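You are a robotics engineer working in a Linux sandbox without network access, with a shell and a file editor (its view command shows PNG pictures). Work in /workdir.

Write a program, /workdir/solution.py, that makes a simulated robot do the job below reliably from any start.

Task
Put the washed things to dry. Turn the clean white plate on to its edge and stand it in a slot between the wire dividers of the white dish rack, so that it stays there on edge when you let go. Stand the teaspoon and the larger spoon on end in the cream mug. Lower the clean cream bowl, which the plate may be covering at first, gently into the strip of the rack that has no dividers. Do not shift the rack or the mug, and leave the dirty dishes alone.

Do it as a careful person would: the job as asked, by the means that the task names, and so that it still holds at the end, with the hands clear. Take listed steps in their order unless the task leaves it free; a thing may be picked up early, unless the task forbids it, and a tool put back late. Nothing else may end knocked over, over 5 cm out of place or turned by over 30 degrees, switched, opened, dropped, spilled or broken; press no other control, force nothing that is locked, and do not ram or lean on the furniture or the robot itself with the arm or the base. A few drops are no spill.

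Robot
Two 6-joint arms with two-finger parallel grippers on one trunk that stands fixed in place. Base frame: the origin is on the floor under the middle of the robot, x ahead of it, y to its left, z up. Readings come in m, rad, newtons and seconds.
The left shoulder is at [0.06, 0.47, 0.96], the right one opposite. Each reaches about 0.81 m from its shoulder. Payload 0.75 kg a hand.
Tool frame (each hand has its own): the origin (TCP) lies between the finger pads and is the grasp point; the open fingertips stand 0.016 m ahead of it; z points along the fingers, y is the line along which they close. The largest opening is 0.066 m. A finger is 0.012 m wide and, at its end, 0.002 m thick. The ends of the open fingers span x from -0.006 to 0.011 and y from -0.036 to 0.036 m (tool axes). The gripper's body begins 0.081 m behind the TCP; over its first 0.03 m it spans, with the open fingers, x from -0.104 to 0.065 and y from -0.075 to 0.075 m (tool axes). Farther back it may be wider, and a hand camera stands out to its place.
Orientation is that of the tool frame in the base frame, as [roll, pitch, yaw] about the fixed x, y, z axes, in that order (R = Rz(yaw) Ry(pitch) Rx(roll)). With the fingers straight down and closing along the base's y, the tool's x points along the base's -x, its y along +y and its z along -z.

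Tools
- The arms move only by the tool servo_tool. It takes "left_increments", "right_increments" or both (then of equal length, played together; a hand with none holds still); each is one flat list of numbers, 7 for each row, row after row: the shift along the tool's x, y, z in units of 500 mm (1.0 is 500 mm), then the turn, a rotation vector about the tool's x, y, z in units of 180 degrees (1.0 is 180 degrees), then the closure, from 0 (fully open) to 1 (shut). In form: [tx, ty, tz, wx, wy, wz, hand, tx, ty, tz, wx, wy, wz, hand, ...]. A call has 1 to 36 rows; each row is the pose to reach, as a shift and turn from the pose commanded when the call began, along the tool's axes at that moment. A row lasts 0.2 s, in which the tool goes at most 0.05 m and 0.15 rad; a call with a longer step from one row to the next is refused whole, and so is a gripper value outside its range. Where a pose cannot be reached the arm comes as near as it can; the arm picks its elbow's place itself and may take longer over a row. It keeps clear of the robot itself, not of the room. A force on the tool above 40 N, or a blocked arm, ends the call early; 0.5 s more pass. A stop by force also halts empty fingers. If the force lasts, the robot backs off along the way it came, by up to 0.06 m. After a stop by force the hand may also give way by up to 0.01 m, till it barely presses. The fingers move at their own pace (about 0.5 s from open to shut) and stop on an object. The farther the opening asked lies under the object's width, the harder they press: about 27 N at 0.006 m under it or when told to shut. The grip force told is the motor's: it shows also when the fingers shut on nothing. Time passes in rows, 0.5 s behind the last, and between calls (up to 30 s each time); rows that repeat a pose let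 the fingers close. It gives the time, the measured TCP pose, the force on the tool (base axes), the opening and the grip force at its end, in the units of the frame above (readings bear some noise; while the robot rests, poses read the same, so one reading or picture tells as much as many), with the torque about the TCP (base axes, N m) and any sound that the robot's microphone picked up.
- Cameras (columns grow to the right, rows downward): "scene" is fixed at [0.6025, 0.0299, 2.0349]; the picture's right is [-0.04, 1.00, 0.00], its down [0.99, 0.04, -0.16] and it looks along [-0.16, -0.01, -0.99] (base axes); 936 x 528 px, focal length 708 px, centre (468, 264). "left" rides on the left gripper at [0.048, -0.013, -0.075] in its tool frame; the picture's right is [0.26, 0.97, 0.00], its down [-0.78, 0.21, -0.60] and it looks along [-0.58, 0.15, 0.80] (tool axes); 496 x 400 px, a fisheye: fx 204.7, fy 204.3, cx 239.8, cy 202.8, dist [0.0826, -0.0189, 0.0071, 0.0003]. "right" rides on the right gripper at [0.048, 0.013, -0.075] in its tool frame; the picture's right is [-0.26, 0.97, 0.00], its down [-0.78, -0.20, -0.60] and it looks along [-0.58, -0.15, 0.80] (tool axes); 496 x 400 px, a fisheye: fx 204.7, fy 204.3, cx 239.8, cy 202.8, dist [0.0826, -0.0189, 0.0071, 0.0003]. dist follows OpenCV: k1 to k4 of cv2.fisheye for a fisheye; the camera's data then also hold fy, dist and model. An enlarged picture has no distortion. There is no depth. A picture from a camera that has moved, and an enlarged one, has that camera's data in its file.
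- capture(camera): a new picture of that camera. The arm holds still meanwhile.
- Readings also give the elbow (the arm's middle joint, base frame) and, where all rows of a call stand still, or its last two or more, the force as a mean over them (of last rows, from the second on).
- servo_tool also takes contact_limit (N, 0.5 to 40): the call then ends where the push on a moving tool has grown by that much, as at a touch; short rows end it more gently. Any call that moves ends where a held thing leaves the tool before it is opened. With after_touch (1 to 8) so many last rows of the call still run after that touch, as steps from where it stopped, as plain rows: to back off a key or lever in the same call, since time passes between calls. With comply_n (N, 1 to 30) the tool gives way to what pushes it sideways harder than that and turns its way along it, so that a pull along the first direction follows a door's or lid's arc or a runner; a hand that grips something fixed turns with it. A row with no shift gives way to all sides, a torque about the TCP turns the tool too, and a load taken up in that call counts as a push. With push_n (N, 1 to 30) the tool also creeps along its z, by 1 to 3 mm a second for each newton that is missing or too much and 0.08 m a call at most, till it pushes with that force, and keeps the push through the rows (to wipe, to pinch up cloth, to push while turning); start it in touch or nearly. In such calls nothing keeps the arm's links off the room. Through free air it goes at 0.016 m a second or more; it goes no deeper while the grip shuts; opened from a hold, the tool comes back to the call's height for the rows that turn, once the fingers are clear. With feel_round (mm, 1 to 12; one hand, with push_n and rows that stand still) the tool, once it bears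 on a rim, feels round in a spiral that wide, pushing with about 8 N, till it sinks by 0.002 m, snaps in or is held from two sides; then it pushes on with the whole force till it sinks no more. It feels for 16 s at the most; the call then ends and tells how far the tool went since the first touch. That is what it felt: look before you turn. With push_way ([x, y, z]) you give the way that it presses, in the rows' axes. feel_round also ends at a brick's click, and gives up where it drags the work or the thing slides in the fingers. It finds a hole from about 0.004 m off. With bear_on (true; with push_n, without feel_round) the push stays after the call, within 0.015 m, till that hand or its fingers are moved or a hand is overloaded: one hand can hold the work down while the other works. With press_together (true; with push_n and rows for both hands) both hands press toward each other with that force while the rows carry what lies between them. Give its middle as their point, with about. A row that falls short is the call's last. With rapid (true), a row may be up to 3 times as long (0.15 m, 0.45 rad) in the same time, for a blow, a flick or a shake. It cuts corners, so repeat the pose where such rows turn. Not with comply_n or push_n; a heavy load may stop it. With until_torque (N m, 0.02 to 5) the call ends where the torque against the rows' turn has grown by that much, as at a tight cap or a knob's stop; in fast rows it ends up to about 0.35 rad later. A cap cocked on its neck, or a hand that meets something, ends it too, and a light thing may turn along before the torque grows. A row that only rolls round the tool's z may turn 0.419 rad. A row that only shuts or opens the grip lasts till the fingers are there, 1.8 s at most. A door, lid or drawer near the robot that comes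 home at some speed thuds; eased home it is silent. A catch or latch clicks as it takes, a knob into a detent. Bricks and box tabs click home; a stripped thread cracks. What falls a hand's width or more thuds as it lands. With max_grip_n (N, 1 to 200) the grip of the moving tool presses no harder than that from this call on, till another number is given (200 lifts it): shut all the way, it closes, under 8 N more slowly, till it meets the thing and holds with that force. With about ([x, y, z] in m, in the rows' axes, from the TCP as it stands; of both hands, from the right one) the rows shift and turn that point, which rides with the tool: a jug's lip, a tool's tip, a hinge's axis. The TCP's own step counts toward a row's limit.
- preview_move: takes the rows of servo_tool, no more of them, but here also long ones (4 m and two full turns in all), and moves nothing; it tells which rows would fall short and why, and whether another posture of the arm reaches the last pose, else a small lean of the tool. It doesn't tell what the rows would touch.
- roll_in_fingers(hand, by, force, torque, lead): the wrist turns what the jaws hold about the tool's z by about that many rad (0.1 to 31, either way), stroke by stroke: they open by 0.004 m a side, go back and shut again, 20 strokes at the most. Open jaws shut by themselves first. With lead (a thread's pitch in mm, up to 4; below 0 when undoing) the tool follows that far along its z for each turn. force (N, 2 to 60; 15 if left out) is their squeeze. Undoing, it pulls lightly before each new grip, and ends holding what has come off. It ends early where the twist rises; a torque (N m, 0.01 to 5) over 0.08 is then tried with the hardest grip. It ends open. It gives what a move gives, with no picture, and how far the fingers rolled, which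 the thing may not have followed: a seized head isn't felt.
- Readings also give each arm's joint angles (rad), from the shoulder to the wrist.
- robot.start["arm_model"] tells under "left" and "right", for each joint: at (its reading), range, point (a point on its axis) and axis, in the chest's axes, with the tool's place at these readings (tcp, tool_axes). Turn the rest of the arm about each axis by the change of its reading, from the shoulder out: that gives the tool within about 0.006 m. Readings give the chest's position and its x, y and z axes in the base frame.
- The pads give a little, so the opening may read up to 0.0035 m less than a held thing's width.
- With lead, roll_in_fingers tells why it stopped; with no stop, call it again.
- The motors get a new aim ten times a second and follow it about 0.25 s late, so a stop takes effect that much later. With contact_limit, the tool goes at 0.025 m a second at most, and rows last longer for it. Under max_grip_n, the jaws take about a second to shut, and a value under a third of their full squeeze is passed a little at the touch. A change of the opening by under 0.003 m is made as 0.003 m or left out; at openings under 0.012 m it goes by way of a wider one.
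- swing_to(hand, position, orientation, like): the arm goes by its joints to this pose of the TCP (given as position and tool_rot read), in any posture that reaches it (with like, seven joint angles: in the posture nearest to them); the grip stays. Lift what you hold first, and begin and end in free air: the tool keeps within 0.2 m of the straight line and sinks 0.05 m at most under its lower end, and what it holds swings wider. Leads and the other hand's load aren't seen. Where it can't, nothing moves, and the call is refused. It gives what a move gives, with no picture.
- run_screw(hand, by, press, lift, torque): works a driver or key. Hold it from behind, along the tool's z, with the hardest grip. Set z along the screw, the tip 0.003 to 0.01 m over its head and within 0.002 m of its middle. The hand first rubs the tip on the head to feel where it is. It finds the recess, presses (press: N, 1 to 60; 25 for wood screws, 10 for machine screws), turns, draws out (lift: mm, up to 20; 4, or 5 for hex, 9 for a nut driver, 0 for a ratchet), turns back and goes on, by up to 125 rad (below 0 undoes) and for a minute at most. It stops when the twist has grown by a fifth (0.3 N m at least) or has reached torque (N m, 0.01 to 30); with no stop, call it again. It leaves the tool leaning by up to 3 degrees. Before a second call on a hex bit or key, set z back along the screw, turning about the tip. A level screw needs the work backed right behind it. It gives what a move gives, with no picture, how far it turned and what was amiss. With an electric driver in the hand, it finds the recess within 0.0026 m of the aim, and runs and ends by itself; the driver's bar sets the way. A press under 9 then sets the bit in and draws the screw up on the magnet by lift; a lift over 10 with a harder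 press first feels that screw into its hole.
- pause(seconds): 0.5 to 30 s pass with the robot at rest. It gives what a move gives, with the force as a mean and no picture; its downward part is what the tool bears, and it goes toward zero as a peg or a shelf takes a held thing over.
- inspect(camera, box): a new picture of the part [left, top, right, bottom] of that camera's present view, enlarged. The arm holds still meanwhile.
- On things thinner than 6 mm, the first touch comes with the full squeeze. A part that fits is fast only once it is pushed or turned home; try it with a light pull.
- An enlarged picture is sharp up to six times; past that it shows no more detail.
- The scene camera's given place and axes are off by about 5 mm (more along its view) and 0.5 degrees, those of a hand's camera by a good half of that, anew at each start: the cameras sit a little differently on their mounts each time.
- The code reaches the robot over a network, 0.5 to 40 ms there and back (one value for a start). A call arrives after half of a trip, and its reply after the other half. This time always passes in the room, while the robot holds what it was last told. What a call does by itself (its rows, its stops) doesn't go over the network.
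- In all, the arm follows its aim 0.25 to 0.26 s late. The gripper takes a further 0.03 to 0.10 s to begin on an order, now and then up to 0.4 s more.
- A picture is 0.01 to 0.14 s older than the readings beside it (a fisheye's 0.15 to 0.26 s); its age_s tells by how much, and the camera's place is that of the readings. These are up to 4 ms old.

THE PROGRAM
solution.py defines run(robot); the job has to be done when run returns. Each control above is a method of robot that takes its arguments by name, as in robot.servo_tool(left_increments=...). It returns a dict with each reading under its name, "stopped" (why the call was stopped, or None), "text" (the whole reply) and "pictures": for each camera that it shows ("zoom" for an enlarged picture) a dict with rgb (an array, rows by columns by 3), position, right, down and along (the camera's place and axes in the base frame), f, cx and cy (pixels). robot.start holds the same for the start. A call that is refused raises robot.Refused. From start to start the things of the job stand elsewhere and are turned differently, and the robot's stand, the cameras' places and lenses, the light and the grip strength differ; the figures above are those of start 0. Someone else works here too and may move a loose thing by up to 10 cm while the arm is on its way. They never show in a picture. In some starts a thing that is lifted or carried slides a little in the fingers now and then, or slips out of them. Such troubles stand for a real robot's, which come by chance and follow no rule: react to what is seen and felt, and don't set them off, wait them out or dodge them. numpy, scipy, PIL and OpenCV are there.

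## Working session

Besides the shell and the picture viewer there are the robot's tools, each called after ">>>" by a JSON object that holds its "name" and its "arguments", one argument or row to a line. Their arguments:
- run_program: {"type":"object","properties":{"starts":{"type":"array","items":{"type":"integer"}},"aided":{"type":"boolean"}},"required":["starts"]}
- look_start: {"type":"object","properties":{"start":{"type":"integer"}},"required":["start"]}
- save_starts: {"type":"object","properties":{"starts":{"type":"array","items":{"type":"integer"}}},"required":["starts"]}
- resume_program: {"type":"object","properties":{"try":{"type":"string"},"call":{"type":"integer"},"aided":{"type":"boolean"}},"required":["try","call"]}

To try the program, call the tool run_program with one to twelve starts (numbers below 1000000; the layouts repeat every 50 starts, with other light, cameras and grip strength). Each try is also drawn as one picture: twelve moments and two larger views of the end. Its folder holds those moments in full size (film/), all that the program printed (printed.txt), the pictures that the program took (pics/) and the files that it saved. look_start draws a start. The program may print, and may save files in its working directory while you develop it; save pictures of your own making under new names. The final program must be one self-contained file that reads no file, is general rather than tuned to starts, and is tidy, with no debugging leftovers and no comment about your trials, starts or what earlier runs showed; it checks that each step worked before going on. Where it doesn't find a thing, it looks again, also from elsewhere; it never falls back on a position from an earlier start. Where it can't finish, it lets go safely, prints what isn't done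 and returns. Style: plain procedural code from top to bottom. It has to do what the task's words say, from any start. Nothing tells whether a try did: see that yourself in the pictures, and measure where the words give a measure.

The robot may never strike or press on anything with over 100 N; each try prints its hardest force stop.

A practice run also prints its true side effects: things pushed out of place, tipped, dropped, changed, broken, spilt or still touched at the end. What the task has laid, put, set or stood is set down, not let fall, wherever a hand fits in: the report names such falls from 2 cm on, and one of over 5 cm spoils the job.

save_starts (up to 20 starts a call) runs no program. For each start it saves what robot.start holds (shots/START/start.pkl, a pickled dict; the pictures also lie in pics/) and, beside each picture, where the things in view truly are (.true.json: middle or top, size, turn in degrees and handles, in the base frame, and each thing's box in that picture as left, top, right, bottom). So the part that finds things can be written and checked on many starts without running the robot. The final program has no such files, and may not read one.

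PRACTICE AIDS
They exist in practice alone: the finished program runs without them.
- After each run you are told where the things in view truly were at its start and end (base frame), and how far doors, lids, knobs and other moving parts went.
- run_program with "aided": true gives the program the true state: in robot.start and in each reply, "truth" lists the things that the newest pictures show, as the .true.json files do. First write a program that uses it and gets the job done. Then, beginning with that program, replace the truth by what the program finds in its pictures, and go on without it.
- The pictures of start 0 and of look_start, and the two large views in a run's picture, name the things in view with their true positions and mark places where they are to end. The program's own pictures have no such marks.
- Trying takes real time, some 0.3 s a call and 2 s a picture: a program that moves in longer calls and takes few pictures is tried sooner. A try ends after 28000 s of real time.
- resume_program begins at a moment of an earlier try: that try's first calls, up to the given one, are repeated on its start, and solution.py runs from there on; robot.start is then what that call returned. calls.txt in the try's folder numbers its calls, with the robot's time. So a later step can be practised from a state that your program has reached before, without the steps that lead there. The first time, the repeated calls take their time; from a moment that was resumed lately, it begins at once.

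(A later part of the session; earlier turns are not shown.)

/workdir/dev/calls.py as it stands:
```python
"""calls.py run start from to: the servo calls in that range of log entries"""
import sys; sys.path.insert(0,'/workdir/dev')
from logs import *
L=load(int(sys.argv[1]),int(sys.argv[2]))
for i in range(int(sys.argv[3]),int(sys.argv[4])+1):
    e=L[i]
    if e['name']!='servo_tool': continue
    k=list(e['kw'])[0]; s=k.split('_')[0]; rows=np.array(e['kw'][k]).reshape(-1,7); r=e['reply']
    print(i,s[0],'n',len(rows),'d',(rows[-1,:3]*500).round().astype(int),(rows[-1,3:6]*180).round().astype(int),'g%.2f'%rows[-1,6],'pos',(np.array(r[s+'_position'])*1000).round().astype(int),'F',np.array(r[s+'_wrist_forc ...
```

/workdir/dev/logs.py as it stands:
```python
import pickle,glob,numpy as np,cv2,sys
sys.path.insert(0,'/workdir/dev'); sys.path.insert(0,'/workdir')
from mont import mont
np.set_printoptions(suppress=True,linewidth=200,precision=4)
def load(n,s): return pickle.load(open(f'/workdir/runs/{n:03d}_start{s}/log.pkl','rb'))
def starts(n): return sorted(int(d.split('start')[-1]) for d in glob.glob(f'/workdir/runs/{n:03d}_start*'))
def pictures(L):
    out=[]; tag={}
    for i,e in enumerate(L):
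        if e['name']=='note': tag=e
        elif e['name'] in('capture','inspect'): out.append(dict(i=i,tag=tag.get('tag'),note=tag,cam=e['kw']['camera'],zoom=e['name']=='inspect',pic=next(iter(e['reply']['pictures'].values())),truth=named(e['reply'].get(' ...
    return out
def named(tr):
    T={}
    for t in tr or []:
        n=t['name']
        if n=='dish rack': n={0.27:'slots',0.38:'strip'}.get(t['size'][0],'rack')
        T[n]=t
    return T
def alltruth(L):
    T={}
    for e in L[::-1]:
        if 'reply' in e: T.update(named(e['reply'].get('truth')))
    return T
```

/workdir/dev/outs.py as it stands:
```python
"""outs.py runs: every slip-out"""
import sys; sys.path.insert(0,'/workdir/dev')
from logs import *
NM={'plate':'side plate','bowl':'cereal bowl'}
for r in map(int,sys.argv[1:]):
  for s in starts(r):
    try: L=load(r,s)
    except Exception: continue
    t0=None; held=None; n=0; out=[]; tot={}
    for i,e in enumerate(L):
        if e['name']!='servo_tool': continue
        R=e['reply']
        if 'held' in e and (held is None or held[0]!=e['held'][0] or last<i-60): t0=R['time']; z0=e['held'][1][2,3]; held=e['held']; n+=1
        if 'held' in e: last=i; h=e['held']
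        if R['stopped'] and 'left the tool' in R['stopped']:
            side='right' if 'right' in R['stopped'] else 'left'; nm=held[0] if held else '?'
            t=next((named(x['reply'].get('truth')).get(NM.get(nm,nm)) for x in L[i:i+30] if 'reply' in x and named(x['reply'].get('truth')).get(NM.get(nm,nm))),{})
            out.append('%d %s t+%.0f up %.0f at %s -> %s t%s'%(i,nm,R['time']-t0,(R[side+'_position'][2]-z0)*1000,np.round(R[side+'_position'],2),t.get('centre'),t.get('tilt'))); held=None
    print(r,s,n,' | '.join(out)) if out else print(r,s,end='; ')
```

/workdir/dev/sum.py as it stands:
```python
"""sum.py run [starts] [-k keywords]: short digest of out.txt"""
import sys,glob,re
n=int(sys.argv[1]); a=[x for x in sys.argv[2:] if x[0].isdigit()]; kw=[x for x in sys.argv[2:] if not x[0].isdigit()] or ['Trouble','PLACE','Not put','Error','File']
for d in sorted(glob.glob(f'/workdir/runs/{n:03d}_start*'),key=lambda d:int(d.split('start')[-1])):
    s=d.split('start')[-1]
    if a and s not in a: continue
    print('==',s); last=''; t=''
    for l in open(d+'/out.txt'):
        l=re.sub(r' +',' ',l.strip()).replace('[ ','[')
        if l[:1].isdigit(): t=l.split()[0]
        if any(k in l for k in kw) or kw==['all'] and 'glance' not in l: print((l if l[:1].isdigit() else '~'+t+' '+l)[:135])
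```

```bash
cd /workdir; python3 dev/sum.py 34 102 all | head -120
```

```text
== 102
3 rack 0.82 [0.399 0.009 0.9 ] [0. 0.]
33 recognise plate 3 best 0.76 other 0.29 [0.458 0.387 0.981] tilt 0 err [-1 -1 -1]
33 recognise bowl 3 best 0.00 other 0.22 NONE askew 0.32
33 choose 0.004 [0.45 0.34 0.17 0. 0. 7.02 0.78 0.19 0. -0.84]
39 sight plate 0.78 True [2. 3. -1.] 0deg err [1 1 -3]
43 sight plate 0.72 True [3. 1. -1.] 0deg err [4 3 -3]
52 short pick [2. -2. 0.] w 0.0359
62 choose 0.003 [7.09 0.78 0.19 0. -0.68]
82 grip plate 0.37 [-0. -0. -2.] [-1. 1. -0.] hand [4. 3. -1.] err [2 1 -2]
82 choose 0.002 [7.02 0.77 0.21 0. -0.63]
122 short put [-0. 3. 4.] w 0.0035
138 rack 0.79 [0.399 0.008 0.9 ] [0. 0.]
148 IN PLACE plate 0.31 err [1 1 -5] true [0.447, 0.116, 1.02] 81
167 recognise mug 3 best 0.72 other 0.40 [0.48 -0.29 0.9 ] tilt 0 err [2 1 1]
167 recognise spoon 3 best 0.49 other 0.41 [0.314 -0.333 0.9 ] tilt 0 err [6 3 0]
167 recognise teaspoon 3 best 0.61 other 0.45 [0.325 -0.426 0.9 ] tilt 0 err [4 2 0]
167 choose 0.002 [-0.03 0.01 0.13 -0. -0.04 0.19 1.99 0.01 0. 0. ]
171 sight teaspoon 0.41 True [-3. -3. 0.] 1deg err [1 -2 0]
175 sight teaspoon 0.41 True [-1. -1. -0.] 2deg err [1 -2 0]
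196 short pick [-0. 1. -1.] w 0.0222
210 sight mug 0.60 True [-3. -3. 0.] 0deg err [0 -2 1]
210 choose 0.001 [0.18 1.56 0.1 0. 0. ]
229 grip teaspoon 0.47 [1. 2. -1.] [6. 0. -1.] hand [-1. -2. -1.] err [4 -3 -5]
229 choose 0.000 [0.17 1.36 -0.11 0. 0. ]
267 short put [1. 0. 1.] w 0.0066
288 aslarge 0.14
288 IN PLACE teaspoon 0.36 err [0 -1 5] true [0.482, -0.277, 0.972] 70
290 choose 0.002 [-0.02 0.03 0.18 0. -0.64 0.18 1.09 -0.69 0. 0. ]
295 sight spoon 0.47 True [-5. -4. -0.] 1deg err [1 -1 0]
299 sight spoon 0.36 True [5. -6. 0.] 3deg err [-39 16 0]
324 short pick [0. -1. 2.] w 0.0269
~324 Trouble: the fingers did not get a good hold of the spoon
347 recognise mug 3 best 0.68 other 0.32 [0.476 -0.293 0.9 ] tilt 0 err [-3 -3 0]
347 recognise spoon 3 best 0.57 other 0.29 [0.349 -0.367 0.9 ] tilt 0 err [-4 -2 0]
347 choose 0.002 [-0.02 -0.03 0.04 0. -0.49 0.3 0.44 -0.67 0. 0. ]
351 sight spoon 0.46 True [1. 3. -0.] 2deg err [-2 1 0]
355 sight spoon 0.43 True [2. -0. -0.] 0deg err [-1 1 0]
378 short pick [1. -1. -1.] w 0.0269
~378 Trouble: the right arm stopped in row 3 (right hand): the held thing left the tool; the commanded pose is now the measured one
409 recognise mug 3 best 0.68 other 0.42 [0.479 -0.29 0.9 ] tilt 0 err [1 0 1]
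409 recognise spoon 3 best 0.61 other 0.26 [0.382 -0.383 0.9 ] tilt 0 err [5 1 0]
409 choose 0.002 [-0.03 -0.15 0. -0. 0.15 0.33 -0.5 -0.45 0. 0. ]
412 sight spoon 0.61 True [-2. 0. 0.] 2deg err [3 1 0]
416 sight spoon 0.58 True [5. -0. 0.] 0deg err [7 1 0]
439 short pick [-0. 1. -2.] w 0.0273
~439 Trouble: the fingers did not get a good hold of the spoon
461 recognise mug 3 best 0.67 other 0.43 [0.482 -0.291 0.9 ] tilt 0 err [4 -1 0]
461 recognise spoon 3 best 0.58 other 0.23 [0.369 -0.395 0.9 ] tilt 0 err [-5 0 0]
461 choose 0.002 [-0.03 -0.18 0.02 0. 0.37 0.4 -0.32 -0.21 0. 0. ]
464 sight spoon 0.60 True [5. 2. 0.] 1deg err [-1 2 0]
468 sight spoon 0.62 True [2. 1. -0.] 0deg err [1 3 0]
487 short pick [0. 0. -5.] w 0.0265
500 sight mug 0.45 True [-3. 3. -0.] 0deg err [1 2 0]
500 choose 0.000 [0.39 -0.08 -0.02 0. 0. ]
518 grip spoon 0.44 [4. -1. -2.] [6. 1. -1.] hand [12. -2. -5.] err [3 1 -3]
518 choose 0.000 [0.34 -0.07 0.07 0. 0. ]
557 short put [-1. 0. 1.] w 0.0086
580 IN PLACE spoon 0.57 err [-5 4 2] true [0.507, -0.307, 0.983] 55
600 recognise bowl 3 best 0.69 other 0.20 [0.464 0.391 0.969] tilt 0 err [-1 0 1]
600 choose 0.006 [0.17 0.3 -0.2 0. -0.07 1.91 -1.72 0. 0. 0. ]
604 sight bowl 0.50 True [-1. -0. -1.] 0deg err [-2 0 0]
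608 sight bowl 0.48 True [3. 2. -4.] 0deg err [1 2 -3]
619 short pick [-0. -0. 0.] w 0.0359
630 choose 0.005 [2.01 -1.72 0. 0. 0. ]
~630 Trouble: the left arm stopped in row 8 (left hand): the held thing left the tool; the commanded pose is now the measured one
639 rack 0.80 [0.399 0.007 0.9 ] [0. 0.]
650 NOT IN PLACE bowl 0.27 err [13 -245 245] true [0.399, 0.282, 0.934] 0
652 choose 0.195 [-0.46 0.3 -0.52 0. 0.22 0.52 -1.61 0. 0. 0. ]
~652 Trouble: there is no room to take the bowl
658 rack 0.80 [0.399 0.007 0.9 ] [0. 0.]
669 NOT IN PLACE bowl 0.30 err [40 -258 248] true [0.399, 0.282, 0.934] 0
671 choose 0.225 [-0.32 0.3 -0.52 0. 0.19 0.27 -1.81 0. 0. 0. ]
~671 Trouble: there is no room to take the bowl
677 rack 0.80 [0.399 0.007 0.9 ] [0. 0.]
688 NOT IN PLACE bowl 0.34 err [46 -278 259] true [0.399, 0.282, 0.934] 0
690 choose 0.323 [-0.42 0.3 -0.52 0. 0.9 1.11 -1.65 0. 0. 0. ]
~690 Trouble: there is no room to take the bowl
696 rack 0.80 [0.399 0.007 0.9 ] [0. 0.]
708 NOT IN PLACE bowl 0.34 err [48 -299 266] true [0.399, 0.282, 0.934] 0
710 choose 0.488 [-0.46 0.3 -0.52 0. 1. 1.09 -1.61 0. 0. 0. ]
~710 Trouble: there is no room to take the bowl
717 rack 0.80 [0.399 0.007 0.9 ] [0. 0.]
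729 NOT IN PLACE bowl 0.40 err [73 -318 256] true [0.399, 0.282, 0.934] 0
731 choose 0.546 [-0.48 0.3 -0.52 0. 0.6 0.67 -1.59 0. 0. 0. ]
~731 Trouble: there is no room to take the bowl
738 rack 0.80 [0.399 0.007 0.9 ] [0. 0.]
750 NOT IN PLACE bowl 0.38 err [91 -303 240] true [0.399, 0.282, 0.934] 0
752 choose 0.279 [-0.31 0.3 -0.52 0. 0.96 0.68 -1.76 0. 0. 0. ]
~752 Trouble: there is no room to take the bowl
759 rack 0.80 [0.399 0.007 0.9 ] [0. 0.]
771 NOT IN PLACE bowl 0.36 err [92 -277 230] true [0.399, 0.282, 0.934] 0
773 choose 0.253 [-0.31 0.3 -0.52 0. 1. 1.31 -1.76 0. 0. 0. ]
~773 Trouble: there is no room to take the bowl
780 rack 0.80 [0.399 0.007 0.9 ] [0. 0.]
792 NOT IN PLACE bowl 0.38 err [111 -304 225] true [0.399, 0.282, 0.934] 0
794 choose 0.290 [-0.3 0.3 -0.52 0. 0.68 0.84 -1.77 0. 0. 0. ]
~794 Trouble: there is no room to take the bowl
~794 Not put to dry: bowl
~794 cpu 227 calls 799
```

```bash
cd /workdir; cat src/5_job.py
```

```text
# ---------------------------------------------------------------------------------- the job

def helper_of(world, arm):
    return world.arms[arm is world.arms[0]]


def pinches(arm):
    return arm.opening == 0 and 0.0008 < arm.width < 0.016


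def shortfall(arm, goal):
    return goal[:3, 3] - true_pose(arm)[:3, 3]


def pick(world, arm, name, may_detour):
    """Takes a thing and lifts it. Gives the spot on which it has to be laid first, if any."""
    for _ in range(3):
        (choice, spot), expected = plan_grip(world, arm, name, may_detour), world.things[name]
        arm.opening = WIDEST
        travel(world, arm, way_to_grip(name, expected, choice)[0])
        if not sight(world, glance(world, arm), name, 0.035 if name == "plate" else 0.018):
            raise Trouble(f"the {name} is not where it was")
        if length(difference(world.things[name], expected)[:3]) < 0.012:
            break
    arm.retreat = true_pose(arm)
    set_grip(arm, OPENING[name])
    slide(arm, way_to_grip(name, world.things[name], choice)[1])
    if not sight(world, snapshot(arm), name, 0.008):
        raise Trouble(f"the {name} has been moved")
    way = way_to_grip(name, world.things[name], choice)
    if name in SPOON_SCALE:
        creep(arm, [way[2] @ shift(z=-0.012), way[2], shift(z=-0.008) @ way[2]], 2, 14)
    else:
        creep(arm, [way[2] @ shift(z=-0.015), way[2]], 4, 4)
    if length(shortfall(arm, way[2])) > 0.014:
        raise Trouble(f"the hand was held up on its way to the {name}")
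    set_grip(arm, 0)
    if not pinches(arm) or name in SPOON_SCALE and arm.width < 0.003:
        world.not_seen_at[name].append(world.things[name])
        raise Trouble(f"the fingers did not get a good hold of the {name}")
    arm.holds, arm.retreat = name, way[4]
    arm.grip = arm.first_grip = np.linalg.inv(grip_on(name, choice))
    if name == "plate" and "bowl" not in world.known and world.things[name][Z, 3] > COUNTER + 0.06:
        world.things["bowl"] = shift(z=-0.014) @ world.things[name]  # That is what it has been lying on.
    creep(arm, way[3:4], 7)
    slide(arm, way[4])
    arm.retreat = None
    return spot


def watch(world, arm, name, centre, distance, aside):
    """Brings a hand's camera to bear on a thing, from its own side. Tells if it sees the rack."""
    edge_on = abs(world.things["rack"][X, Y]) if name == "plate" else 0
    look_over(world, arm, centre, distance, (RANDOM.uniform(0.2, 0.4) + 0.45 * edge_on, -aside * arm.outward))
    return glance(world, arm).shows_rack


def line_up(world, arm, name):
    """Brings the held thing over its place, checks how it hangs, and gives the way down."""
    helper = helper_of(world, arm)
    if name in SPOON_SCALE:
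        look_over(world, arm, world.things["mug"][:3, 3] + [0, 0, 0.095], 0.26, (0.5, 0))
        if not sight(world, glance(world, arm), "mug", 0.018):
            find(world, arm, "mug")
    for least in (0.3, 0.3, 0.2, 0.2):  # If a camera's view stays blocked, a weaker match has to do.
        choice, cost = choose(partial(rest_cost, world, arm, name, arm.grip), REST_RANGE[name])
        if cost > 0.1:
            raise Trouble(f"there is no room to put the {name} in")
        over = way_to_rest(world, name, choice)[0]
        tool = over @ np.linalg.inv(arm.grip)
        travel(world, arm, tool)
        shown = watch(world, helper, name, over[:3, 3], 0.5, 1), glance(world, arm).shows_rack
        if not any(shown) and name in HEIGHTS:
            stand_by(world, helper)
            stand_by(world, arm)
            find_rack(world)
            raise Trouble("the rack was not seen in its place")
        if measure_grip(world, arm, helper, 0.005 if all(shown) else 0.015, least):
            choice, price = choose(partial(rest_cost_from, world, arm, name, tool), REST_RANGE[name])
            if price < cost + 0.012:
                return way_to_rest(world, name, choice)
        stand_by(world, helper)
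    raise Trouble(f"the {name} could not be lined up")


def let_go(world, arm):
    """Opens the fingers round what has been set down, and draws them back."""
    name, hand = arm.holds, true_pose(arm)
    way = shift(z=[0.035, 0.07]) @ hand if name == "bowl" else hand @ shift(z=[-0.035, -0.07])
    arm.holds, arm.retreat, world.things[name] = None, way[1], hand @ arm.grip
    set_grip(arm, RELEASE[name])
    creep(arm, way[:1], 7)
    slide(arm, way[1], 0.012)
    arm.retreat = None


def put(world, arm, name):
    """Sets the held thing down in its place."""
    tools = line_up(world, arm, name) @ np.linalg.inv(arm.grip)
    arm.retreat = tools[0]
    beyond = [] if name in SPOON_SCALE else [shift(z=-0.006) @ tools[-1]]
    creep(arm, [*tools, *beyond], 4, 15, 0.003)
    if length(shortfall(arm, tools[-1])) > 0.018:
        raise Trouble(f"the {name} did not go right down")
    let_go(world, arm)


def is_in_rack(world, arm, name):
    """Looks at a dish that has been set down, with both hands' cameras."""
    for each in world.arms:
        stand_by(world, each)
    find_rack(world)  # It may have rocked under the load.
    helper, centre = helper_of(world, arm), world.things[name][:3, 3]
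    watch(world, arm, name, centre, 0.33, 0.5)
    watch(world, helper, name, centre, 0.5, 1)
    pose, score = locate_dish([close_up(camera, centre, 0.12) for camera in (arm, helper)], name, world.things[name])
    if score < 0.2:
        return False
    world.things[name] = pose
    world.known.add(name)
    inside = np.linalg.inv(world.things["rack"]) @ pose
    across, along, height = inside[:3, 3]
    if name == "plate":
        return abs(inside[Y, Z]) > 0.9 and height < 0.14 and DIVIDERS[0] - 0.01 < along < DIVIDERS[-1] + 0.01
    return inside[Z, Z] > 0.9 and height < 0.11 and across < -0.05


def is_in_mug(world, arm, name):
    """Looks from three sides for a spoon's handle that leans on the mug's rim."""
    mug, views = world.things["mug"], []
    centre = mug[:3, 3] + [0, 0, 0.115]
    for ahead, outward in ((0.25, 0.8), (0.7, 0), (0.25, -0.8)):
        look_over(world, arm, centre, 0.28, (ahead + RANDOM.uniform(-0.1, 0.1), -outward * arm.outward))
        view = close_up(arm, centre, 0.11)
        seen, _ = fit(partial(likeness, [view], OUTLINES["mug"], 1.2), lambda step: shift(*step) @ mug, [0.025] * 3, 12000)
        view.pose = mug @ np.linalg.inv(seen) @ view.pose
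        views.append(view)
    pose, score = locate_spoon(views, name, mug)
    if score > 0.32:
        world.things[name] = pose
    return score > 0.32


def is_in_place(world, arm, name):
    return is_in_rack(world, arm, name) if name in HEIGHTS else is_in_mug(world, arm, name)


def is_by_its_place(world, name):
    """Tells if a thing was last known to be in or over the rack or the mug."""
    place = "rack" if name in HEIGHTS else "mug"
    if not {name, place} <= set(world.things):
        return False
    x, y, _ = (np.linalg.inv(world.things[place]) @ world.things[name])[:3, 3]
    return abs(x) < 0.15 and abs(y) < 0.2 if place == "rack" else np.hypot(x, y) < 0.06


def back_off(world, arm, name):
    """After trouble, takes the hand back out."""
    if arm.holds and not pinches(arm):
        arm.holds, world.things[name] = None, true_pose(arm) @ arm.grip
    if not arm.holds:
        set_grip(arm, OPENING[name])
    if arm.retreat is not None:
        goal, arm.retreat = arm.retreat, None
        slide(arm, goal, 0.012)


def set_down(world, arm, spot):
    """Lays the held thing on a spot of the counter, or back where it was taken from.

    A spoon that has twisted between the pads twists back as it touches, so the hand does not follow it.
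    """
    tool = spot @ np.linalg.inv(arm.first_grip if arm.holds in SPOON_SCALE else arm.grip)
    travel(world, arm, shift(z=0.07) @ tool)
    arm.retreat = shift(z=0.07) @ tool
    creep(arm, [shift(z=0.02) @ tool, shift(z=-0.004) @ tool], 3, 10)
    let_go(world, arm)


def give_up(world, arm):
    """Lowers what can be neither placed nor put back till it bears on something, and lets go."""
    height = carry(true_pose(arm) @ arm.grip, BALLS[arm.holds][:, :3])[:, Z].min() - COUNTER
    creep(arm, [shift(z=-height) @ true_pose(arm)], 4)
    let_go(world, arm)


def attempt(step, world, *arguments):
    """Runs a step and gives what it gives, or None after trouble."""
    try:
        return step(world, *arguments)
    except (Trouble, world.robot.Refused) as trouble:
        print("Trouble:", trouble)
        return None


def move_to_place(world, arm, name):
    """One go at a thing, from wherever the last one ended. Tells if the thing is in its place."""
    stand_by(world, helper_of(world, arm))
    if not arm.holds:
        if is_by_its_place(world, name):
            if is_in_place(world, arm, name):
                return True
            stand_by(world, helper_of(world, arm))
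        if name not in world.known:
            find(world, arm, name)
        spot = pick(world, arm, name, True)
        if spot is not None:
            set_down(world, arm, spot)
            pick(world, arm, name, False)
    put(world, arm, name)
    return is_in_place(world, arm, name)


def put_to_dry(world, arm, name):
    """Has several goes at a thing. If it won't go in from one grip, it is put back and taken anew."""
    for go in range(1, 10):
        if arm.holds not in (None, name):
            return
        if attempt(move_to_place, world, arm, name):
            world.placed.append(name)
            return
        world.known.discard(name)
        attempt(back_off, world, arm, name)
        if arm.holds and go % 3 == 0:
            attempt(set_down, world, arm, world.things[name])
            attempt(back_off, world, arm, name)
    if arm.holds:
        attempt(give_up, world, arm)


def make_arm(robot, side, outward):
    arm = SimpleNamespace(robot=robot, side=side, outward=outward, shoulder=np.array([0.06, 0.47 * outward, 0.96]),
                          error=NO_ERROR, opening=WIDEST, holds=None, grip=None, first_grip=None, retreat=None)
    take_reading(arm, robot.start)
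    arm.aim, arm.mount = arm.read, calibrate_mount(arm, robot.start["pictures"][side])
    return arm


def get_bearings(world):
    find_rack(world)
    world.middle = np.r_[world.things["rack"][:2, 3], COUNTER]
    for arm in world.arms:
        orient(world, arm)
    return True


def run(robot):
    left, right = make_arm(robot, "left", 1), make_arm(robot, "right", -1)
    world = SimpleNamespace(robot=robot, arms=[left, right], things={}, known=set(), placed=[], survey=[],
                            not_seen_at={name: [] for name in SEEN}, middle=np.array([0.42, 0, COUNTER]),
                            left_limit=0.58)
    steps = [(left, "plate"), (right, "teaspoon"), (right, "spoon"), (left, "bowl")]
    if any(attempt(get_bearings, world) for _ in range(2)):
        for arm, name in steps:
            put_to_dry(world, arm, name)
    for arm in world.arms:
        attempt(stand_by, world, arm)
    undone = [name for _, name in steps if name not in world.placed]
    print("Not put to dry: " + ", ".join(undone) if undone else "All four things are put to dry.")
```

```bash
cd /workdir
python3 dev/outs.py 34; python3 dev/calls.py 34 102 615 640; cat runs/034_start102/*.txt | grep -i -n "drop\|side\|fall\|fell" | head; ls runs/034_start102
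```

```text
34 61; 34 68 5 327 spoon t+7 up 83 at [ 0.36 -0.4   1.  ] -> [0.32, -0.396, 0.909] t14
34 100; 34 101; 34 102 5 386 spoon t+6 up 80 at [ 0.38 -0.37  1.  ] -> [0.378, -0.392, 0.909] t17 | 631 bowl t+22 up 251 at [0.36 0.13 1.21] -> [0.421, 0.275, 0.948] t44
34 103 6 384 teaspoon t+78 up 82 at [ 0.4  -0.48  1.  ] -> [0.412, -0.489, 0.907] t13 | 442 teaspoon t+6 up 80 at [ 0.38 -0.49  1.  ] -> [0.396, -0.489, 0.907] t18
34 104; 34 105; 615 l n 1 d [0 2 4] [0 0 0] g0.45 pos [398 368 968] F [ 1 -2  7] w0.0359 bend1.98 
616 l n 1 d [ 1 -2  4] [0 0 0] g0.45 pos [397 370 964] F [ 1 -3  7] w0.0359 bend1.99 
617 l n 1 d [0 0 4] [0 0 0] g0.45 pos [398 370 960] F [ 0 -2  7] w0.0359 bend2.00 
618 l n 1 d [1 0 4] [0 0 0] g0.45 pos [400 372 956] F [ 2 -3  8] w0.0359 bend2.00 
619 l n 3 d [0 0 0] [0 0 0] g1.00 pos [400 372 954] F [ 2 -2  8] w0.0101 bend2.00 
620 l n 1 d [ 2  2 -7] [0 0 0] g1.00 pos [398 373 954] F [-5  3 -7] w0.0101 bend2.00 
621 l n 1 d [ 0  4 -7] [-1 -1 -1] g1.00 pos [398 373 956] F [ -5   3 -11] w0.0101 bend2.00 
622 l n 1 d [ 0  3 -6] [-1 -1  0] g1.00 pos [399 372 959] F [  1  -1 -12] w0.0101 bend1.98 
623 l n 1 d [ 1  3 -6] [-1 -1  0] g1.00 pos [400 371 966] F [  1   0 -14] w0.0101 bend1.98 
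624 l n 1 d [ 2  2 -6] [0 0 0] g1.00 pos [401 372 972] F [  2  -1 -12] w0.0101 bend1.97 
625 l n 1 d [ 1  1 -7] [0 0 0] g1.00 pos [400 373 978] F [  2   0 -15] w0.0101 bend1.96 
626 l n 1 d [ 0  2 -7] [0 0 0] g1.00 pos [400 371 986] F [  2   0 -14] w0.0101 bend1.93 
627 l n 1 d [ 2  2 -6] [0 0 0] g1.00 pos [400 370 993] F [  1  -1 -14] w0.0101 bend1.92 
628 l n 1 d [ 2  1 -3] [0 0 0] g1.00 pos [399 372 997] F [  0  -2 -14] w0.0101 bend1.91 
629 l n 3 d [  8  15 -41] [0 0 0] g1.00 pos [ 402  372 1041] F [  2   1 -13] w0.0101 bend1.79 
630 l n 18 d [-123    6 -171] [-20 -20  43] g1.00 pos [ 385  218 1190] F [-11  13 -15] w0.0246 bend1.34 
631 l n 18 d [-208   24   87] [-2 -9 49] g1.00 pos [ 360  127 1206] F [ 4 -6  7] w0.0000 bend1.19 stopped in row 8 (left hand): the held thing left the tool; the comman
632 l n 3 d [0 0 0] [0 0 0] g0.45 pos [ 360  127 1206] F [ 3 -5  7] w0.0359 bend1.19 
633 r n 2 d [0 0 0] [0 0 0] g0.59 pos [ 322 -417 1226] F [4 2 6] w0.0265 bend1.36 
634 l n 18 d [ 144 -146  -76] [ 12  19 -98] g0.45 pos [ 376  343 1214] F [12 -7 13] w0.0359 bend1.27 
635 l n 9 d [ 74  31 -20] [ -1   8 -43] g0.45 pos [ 340  420 1220] F [12 -4 12] w0.0359 bend1.31 
636 r n 2 d [0 0 0] [0 0 0] g0.59 pos [ 322 -417 1225] F [2 1 4] w0.0265 bend1.36 
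639 l n 16 d [ -21 -152 -161] [ 49 -14 -20] g0.45 pos [ 323  268 1375] F [ 2  2 -7] w0.0359 bend1.01 
calls.txt
film
film.png
log.pkl
out.txt
pics
printed.txt
solution.py
```

```bash
cd /workdir; cat src/4_find.py
```

```text
# ---------------------------------------------------------------------------------- finding

# The heights at which a thing's frame is looked for, and the score from which it counts as seen.
HEIGHTS = {"plate": (COUNTER + 0.082, COUNTER + 0.02), "bowl": (COUNTER + 0.068,)}
SEEN = {"plate": 0.55, "bowl": 0.48, "mug": 0.45, "teaspoon": 0.34, "spoon": 0.37}
# How far a held thing may slide along and twist about the tool's axes, and then its own x.
SLIP = {"plate": (1e-4, 1e-4, 0.012, 0.2, 0.8, 0.04, 1e-4, 1e-4),
        "bowl": (0.01, 0.002, 0.012, 0.25, 0.5, 0.05, 1e-4, 1e-4),
        **dict.fromkeys(SPOON_SCALE, (0.005, 0.002, 0.008, 0.03, 1.5, 0.08, 0.035, 0.5))}
# Where a hand's camera looks at its side of the counter: ahead, outward and its two slants.
STATIONS = [(-0.1, 0.35, 0.25, 0), (-0.06, 0.35, 0.4, 0.45), (0.02, 0.35, 0.25, 0), (-0.06, 0.33, 0.4, -0.4),
            (-0.1, 0.5, 0.3, 0), (0.04, 0.48, 0.25, 0.2), (0.02, 0.28, 0.15, -0.2)]
STAR = np.vstack([np.eye(3), -np.eye(3)])


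def calibrate_mount(arm, picture):
    """Where the hand's camera sits on the tool, from the outline of the open fingertips."""
    flip = [1, -arm.outward, 1]
    near = [(.012, .042, -.002), (.0086, .033, .016), (-.0018, .033, .016), (-.0024, .0325, -.009)]
    far = [(.012, -.0419, -.0045), (.0083, -.033, .016), (-.0019, -.033, .016), (-.0066, -.0337, -.002)]
    tips = np.vstack([strokes(pair, 0.002) for tip in (near, far) for pair in zip(tip, tip[1:])]) * flip
    view = make_view(picture)
    view.image = 40 * np.log(view.image + 10)
    view.pose = np.linalg.inv(arm.read) @ view.pose
    view.pose[:3, 3] = np.array([0.0482, 0.0128, -0.0747]) * flip
    offset, _ = fit(partial(likeness, [view], [tips], 0.8), lambda step: shift(*step), [0.008, 0.008, 0.012], 6000)
    return np.linalg.inv(offset) @ view.pose


def enlarge(robot, camera, pose, points):
    """An enlarged view of what lies between these points, from a camera whose pose may be given."""
    whole = make_view(robot.start["pictures"][camera], pose)
    pixels = pixels_of(whole, points)
    size = np.array(whole.image.shape[1::-1])
    low = np.clip([pixels.real.min(), pixels.imag.min()], 0, size - 60)
    high = np.clip([pixels.real.max(), pixels.imag.max()], low + 60, size)
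    reply = robot.inspect(camera=camera, box=[int(edge) for edge in (*low, *high)])
    return make_view(reply["pictures"]["zoom"], pose)


def snapshot(arm):
    return make_view(arm.robot.capture(camera=arm.side)["pictures"][arm.side], true_pose(arm) @ arm.mount)


def close_up(arm, centre, radius):
    """A view through the hand's camera, enlarged round a point."""
    return enlarge(arm.robot, arm.side, true_pose(arm) @ arm.mount, centre + radius * STAR)


def scene_view(world, centre, radius):
    """A view through the scene camera, enlarged round a point."""
    return enlarge(world.robot, "scene", world.fixed_camera, centre + radius * STAR)


def settled(rack):
    """The rack's pose as seen from afar, set right by the fact that it stands on the counter.

    It stands level, or with a foot or two over the counter's edge and at most one foot in the air.
    """
    feet = np.sort(carry(rack, RACK_FEET)[:, Z])
    if feet[-1] - feet[0] < 0.013:
        return shift(*rack[:2, 3], COUNTER) @ turn(Z, np.arctan2(rack[Y, X], rack[X, X]))
    return shift(z=COUNTER - feet[-2]) @ rack


def fit_rack(view, guess, blur, reach):
    return fit(partial(likeness, [view], OUTLINES["rack"], blur), lambda step: nudge(guess, step.T),
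               [reach] * 3 + [4 * reach] * 3, 4000, 100)


def rack_guesses(view, middle, reach):
    """Likely poses of the rack, standing level or tipped over the counter's front edge."""
    guesses = []
    for roll, pitch in ((0, 0), (2.5, -4), (-2.5, -4)):
        tipping = shift(*middle) @ turn(X, roll * DEG) @ turn(Y, pitch * DEG) @ shift(*-middle)
        askew = make_view(view.picture, np.linalg.inv(tipping) @ view.pose)
        guesses += [tipping @ guess for guess in scan(askew, "rack", COUNTER, middle, reach)]
    return guesses + [guess @ turn(Z, np.pi) for guess in guesses[::4]]


def find_rack(world):
    """Looks for the rack with the scene camera, first between the arms and then all round."""
    for reach in (0.3, 0.45):
        corners = world.middle + [(x, y, z) for x in (-reach, reach) for y in (-0.1 - reach, 0.1 + reach)
                                  for z in (0, 0.13)]
        view = enlarge(world.robot, "scene", None, corners)
        guesses = rack_guesses(view, world.middle, reach) + [world.things.get("rack", shift(*world.middle))]
        pose, score = max((fit_rack(view, guess, 2, 0.03) for guess in guesses), key=lambda found: found[1])
        if score > 0.3:
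            view = enlarge(world.robot, "scene", None, carry(pose, 1.1 * BALLS["rack"][:, :3]))
            pose = fit_rack(view, pose, 1.5, 0.012)[0]
            world.things["rack"] = settled(pose)
            offset = (world.things["rack"] - pose) @ [0, 0, 0.08, 1]
            world.fixed_camera = shift(*offset[:3]) @ view.pose
            return
        for arm in world.arms:
            stand_by(world, arm)
    raise Trouble("the rack is not to be seen")


def stand_by(world, arm):
    """Takes a hand up and out of the way, to its own side."""
    look_over(world, arm, world.middle + [-0.04, 0.42 * arm.outward, 0], 0.4, (0.25, 0))


def glance(world, arm, reach=0.018, swing=0.045):
    """The hand camera's whole view. If that shows the rack, the arm's readings are corrected by it."""
    view, hand, rack = snapshot(arm), true_pose(arm), world.things["rack"]
    seen, score = fit(partial(likeness, [view], OUTLINES["rack"], 1.5),
                      lambda step: hand @ np.linalg.inv(nudge(hand, step.T)) @ rack,
                      [reach] * 3 + [swing] * 3, 12000, 100)
    view.shows_rack = score > (0.3 if arm.holds else 0.4)  # Shut fingers and their load hide much of it.
    if view.shows_rack:
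        learn_error(arm, rack @ np.linalg.inv(seen) @ hand)
        view.pose = true_pose(arm) @ arm.mount
    return view


def orient(world, arm):
    """Finds the error of an arm's readings from a view of the whole rack."""
    for ahead, outward in ((-0.05, 0.08), (-0.08, 0.14), (-0.02, 0.11)):
        look_over(world, arm, world.things["rack"][:3, 3] + [ahead, outward * arm.outward, 0.03], 0.4, (0.25, 0))
        if glance(world, arm, 0.028, 0.12).shows_rack:
            return stand_by(world, arm)
    raise Trouble(f"the {arm.side} camera does not show the rack")


def refine(score, name, guess, reach, rise=0.002):
    """The best scoring pose near a guess, at the same tilt, and its score."""
    spread = [reach, reach, rise if name in HEIGHTS else 1e-4, 8 * reach if name in SPOON_SCALE else 1e-4]
    tries = int(2e6 * reach * (2 * reach + 5 * rise))
    return fit(score, lambda step: shift(*step[:3]) @ guess @ turn(Z, step[3]), spread, tries, 25)


def tipped(pose, step):
    return shift(*step[:3]) @ pose @ turn(X, step[3]) @ turn(Y, step[4])


def locate_dish(views, name, guess):
    """The pose near a guess, at whatever tilt, on which several views agree best, and its score."""
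    def score(poses):  # Seen on edge, a rim fits any straight line.
        return np.mean([agreement(view, OUTLINES[name][0], poses, 3) * np.minimum(4 * openness(view, poses), 1)
                        for view in views], 0)

    return fit(score, partial(tipped, guess), [0.03, 0.03, 0.025, 0.45, 0.45], 20000, 100)


def locate_spoon(views, name, mug):
    """The pose of a spoon that leans in the mug on which several views agree best, and its score."""
    handle = OUTLINES[name][0]
    along = handle[:, 0, X] / SPOON_SCALE[name]
    parts = [handle[along < -0.06], handle[(along >= -0.06) & (along < -0.015)]]
    for view in views:
        overlook(view, OUTLINES["mug"][0], mug, 1.5)

    def leaning(step):
        spin, skew, lean, roll, rise = step
        on_rim = mug @ turn(Z, spin) @ shift(0.031, 0, 0.095) @ turn(Z, skew)
        return on_rim @ shift(-0.083 * np.tan(0.5 + lean), 0, rise - 0.081) @ on_end(name, 0.5 + lean, roll)

    def score(poses):  # Lines in the background fit some parts in some views, so the worse half counts.
        scores = [agreement(view, part, poses, 1.5) for view in views for part in parts]
        return np.sort(scores, 0)[:len(views)].mean(0)

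    return fit(score, leaning, [4, 0.6, 0.25, 2.5, 0.008], 40000, 100)


def doubt(world, name, pose):
    """A thing is less likely to lie far from where it last was, or where it has been sought in vain."""
    def way_from(other):
        return length(pose[:2, 3] - other[:2, 3])

    missed = any(way_from(other) < 0.02 for other in world.not_seen_at[name])
    return 0.06 * missed + 0.06 * (way_from(world.things.get(name, pose)) > 0.15)


def recognise(world, views, name, middle, unsure):
    """The pose of a thing on which two of the views agree best, or None. It mustn't lie in sure things."""
    def is_free(pose):
        skip = "counter", "room", *unsure, *["rack"] * (name in SPOON_SCALE)  # A spoon fits under the rack's edge.
        return crowding(world, world.arms[0], pose, BALLS[name], -0.001, skip) == 0

    for view in views:
        mark_bare_counter(world, view)
    scores = [partial(spoon_likeness, view, name) if name in SPOON_SCALE else
              partial(likeness, [view], OUTLINES[name], 1.2) for view in views]
    guesses = [refine(score, name, guess, 0.008) for view, score in zip(views, scores)
               for height in HEIGHTS.get(name, [COUNTER]) for guess in scan(view, name, height, middle, 0.3)]
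    guesses.sort(key=lambda guess: -guess[1])
    best, least = None, SEEN[name]
    for pose, value in guesses:
        if value > least and is_free(pose):
            fits = [refine(score, name, pose, 0.008) for score in scores]
            value = np.sort([value for _, value in fits])[-2:].mean() - doubt(world, name, pose)
            if value > least:
                best, least, best_fits = pose, value, fits
    if best is None and name in HEIGHTS:
        askew = [locate_dish(views, name, pose) for pose, _ in guesses[:6]]
        return max((found for found in askew if found[1] > 0.35 and is_free(found[0])),
                   key=lambda found: found[1], default=[None])[0]
    if best is not None and name == "mug":
        spins = turn(Z, np.arange(0, 360, 3) * DEG)
        votes = sum(value * agreement(view, MUG_HANDLE, pose @ spins) for view, (pose, value) in zip(views, best_fits))
        return best @ spins[votes.argmax()]
    return best


def find(world, arm, name):
    """Looks for a thing, and for its neighbours, from ever more places."""
    names = ("plate", "bowl") if name in HEIGHTS else ("mug", "spoon", "teaspoon")
    names = [other for other in names if other == name or other not in (*world.placed, arm.holds)]
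    views = world.survey = []
    for ahead, outward, *slant in STATIONS:
        target = world.middle + [ahead, outward * arm.outward, 0.01]
        look_over(world, arm, target, 0.4, (slant[0], -arm.outward * slant[1]))
        glance(world, arm)
        views.append(close_up(arm, target + [0.04, 0, 0], 0.21))
        if len(views) in (3, 5, 7):
            unsure = {*names, *world.placed}
            for other in names:
                pose = recognise(world, views, other, world.middle + [0, 0.4 * arm.outward, 0], unsure)
                if pose is not None:
                    world.things[other] = pose
                    unsure.remove(other)
            if name not in unsure and "mug" not in unsure:
                world.known |= set(names) - unsure
                if name in HEIGHTS:
                    world.left_limit = world.things[name][Y, 3] + 0.19
                return
    raise Trouble(f"the {name if name in unsure else 'mug'} is not to be seen")


def sight(world, view, name, reach):
    """Tells if a view from nearby shows a thing within reach of where it was, and notes where exactly."""
    score = partial(agreement, view, np.vstack(OUTLINES[name]))  # From so near, a part may be out of view.
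    guess = world.things[name]
    if name == "plate":  # It is seen at a flat angle, where a slight error in the camera's tilt tells.
        pose, value = fit(score, partial(tipped, guess), [reach] * 3 + [0.03 + 2 * reach] * 2, 20000, 80)
    else:
        pose, value = refine(score, name, guess, reach, reach if name == "bowl" else 0.002)
    if value < (0.5 + 14 * reach) * SEEN[name]:  # A wider search finds better chance matches.
        world.not_seen_at[name].append(guess)
        return False
    world.things[name] = pose
    return True


def fit_grip(name, hand, grip, width, pairs, own, reach):
    """The hand's pose and the grip that best explain two outside cameras' views and the hand's own."""
    outline, pads = OUTLINES[name], hand @ shift(z=0.01)
    spread = np.r_[[reach] * 3, SLIP[name]]
    if name in SPOON_SCALE:
        spread[-1] = 0.5 if width > 0.003 else 2  # A handle that has rolled lies flat between the pads.
        pairs = [(change_in(old, new, hand), change_in(new, old, hand)) for old, new in pairs]
    else:
        pairs = [[difference_of(view, *pair) for view in pair] for pair in pairs]

    def poses_for(step):
        held = pads @ nudge(np.eye(4), step[3:9].T) @ shift(z=-0.01) @ grip
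        held = held @ shift(step[9], 0, 0.007) @ turn(X, step[10]) @ shift(z=-0.007)
        return np.array([held, shift(*step[:3]) @ held])

    def score(poses):
        if name in SPOON_SCALE:  # A camera whose view is blocked has no say.
            outside = sum(excess(cover(pair, name, poses[1])) for pair in pairs)
            return outside / 2 + 0.3 * agreement(own, outline[0], poses[0], 1.5)
        outside = sum(likeness(pair, outline, 3 if name == "plate" else 1.5, poses[1]) for pair in pairs)
        return (outside + likeness([own], outline, 1.5, poses[0])) / 3

    caution = 0.1 if name in SPOON_SCALE else 0.03
    wide = fit(score, poses_for, spread, 12000, 150, caution)
    spread[7] = 0.25  # A wider swing between the pads is rare, and has to explain the views clearly better.
    narrow = fit(score, poses_for, spread, 12000, 150, caution)
    (held, seen), value = wide if wide[1] > narrow[1] + 0.05 else narrow
    return seen @ np.linalg.inv(held) @ hand, np.linalg.inv(hand) @ held, value


def measure_grip(world, arm, helper, reach, least):
    """Finds how the held thing has slid or twisted between the pads, and where it truly hangs.

    Two cameras see it before and after a short move; the difference hides the background.
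    """
    start = true_pose(arm)
    centre = (start @ arm.grip)[:3, 3] + [0, 0, 0.01]
    before = close_up(helper, centre, 0.14), scene_view(world, centre, 0.14)
    across = np.cross(centre - true_pose(helper)[:3, 3], [0, 0, 1])
    aside = shift(*np.outer(across / length(across), [0.04, -0.04])[:2], 0.02) @ start
    cost = crowding(world, arm, aside, outer_balls(arm), 0.04) + posture_cost(world, arm, [aside])
    slide(arm, aside[cost.argmin()])
    after = close_up(helper, centre, 0.14), scene_view(world, centre, 0.14)
    hand = true_pose(arm)
    for view in before:
        view.pose = hand @ np.linalg.inv(start) @ view.pose
    own = snapshot(arm) if arm.holds == "plate" else close_up(arm, (hand @ arm.grip)[:3, 3], 0.1)
    hand, grip, score = fit_grip(arm.holds, hand, arm.first_grip, arm.width, list(zip(before, after)), own, reach)
    if score > least:
        arm.grip = grip
        learn_error(arm, hand)
    return score > least
```

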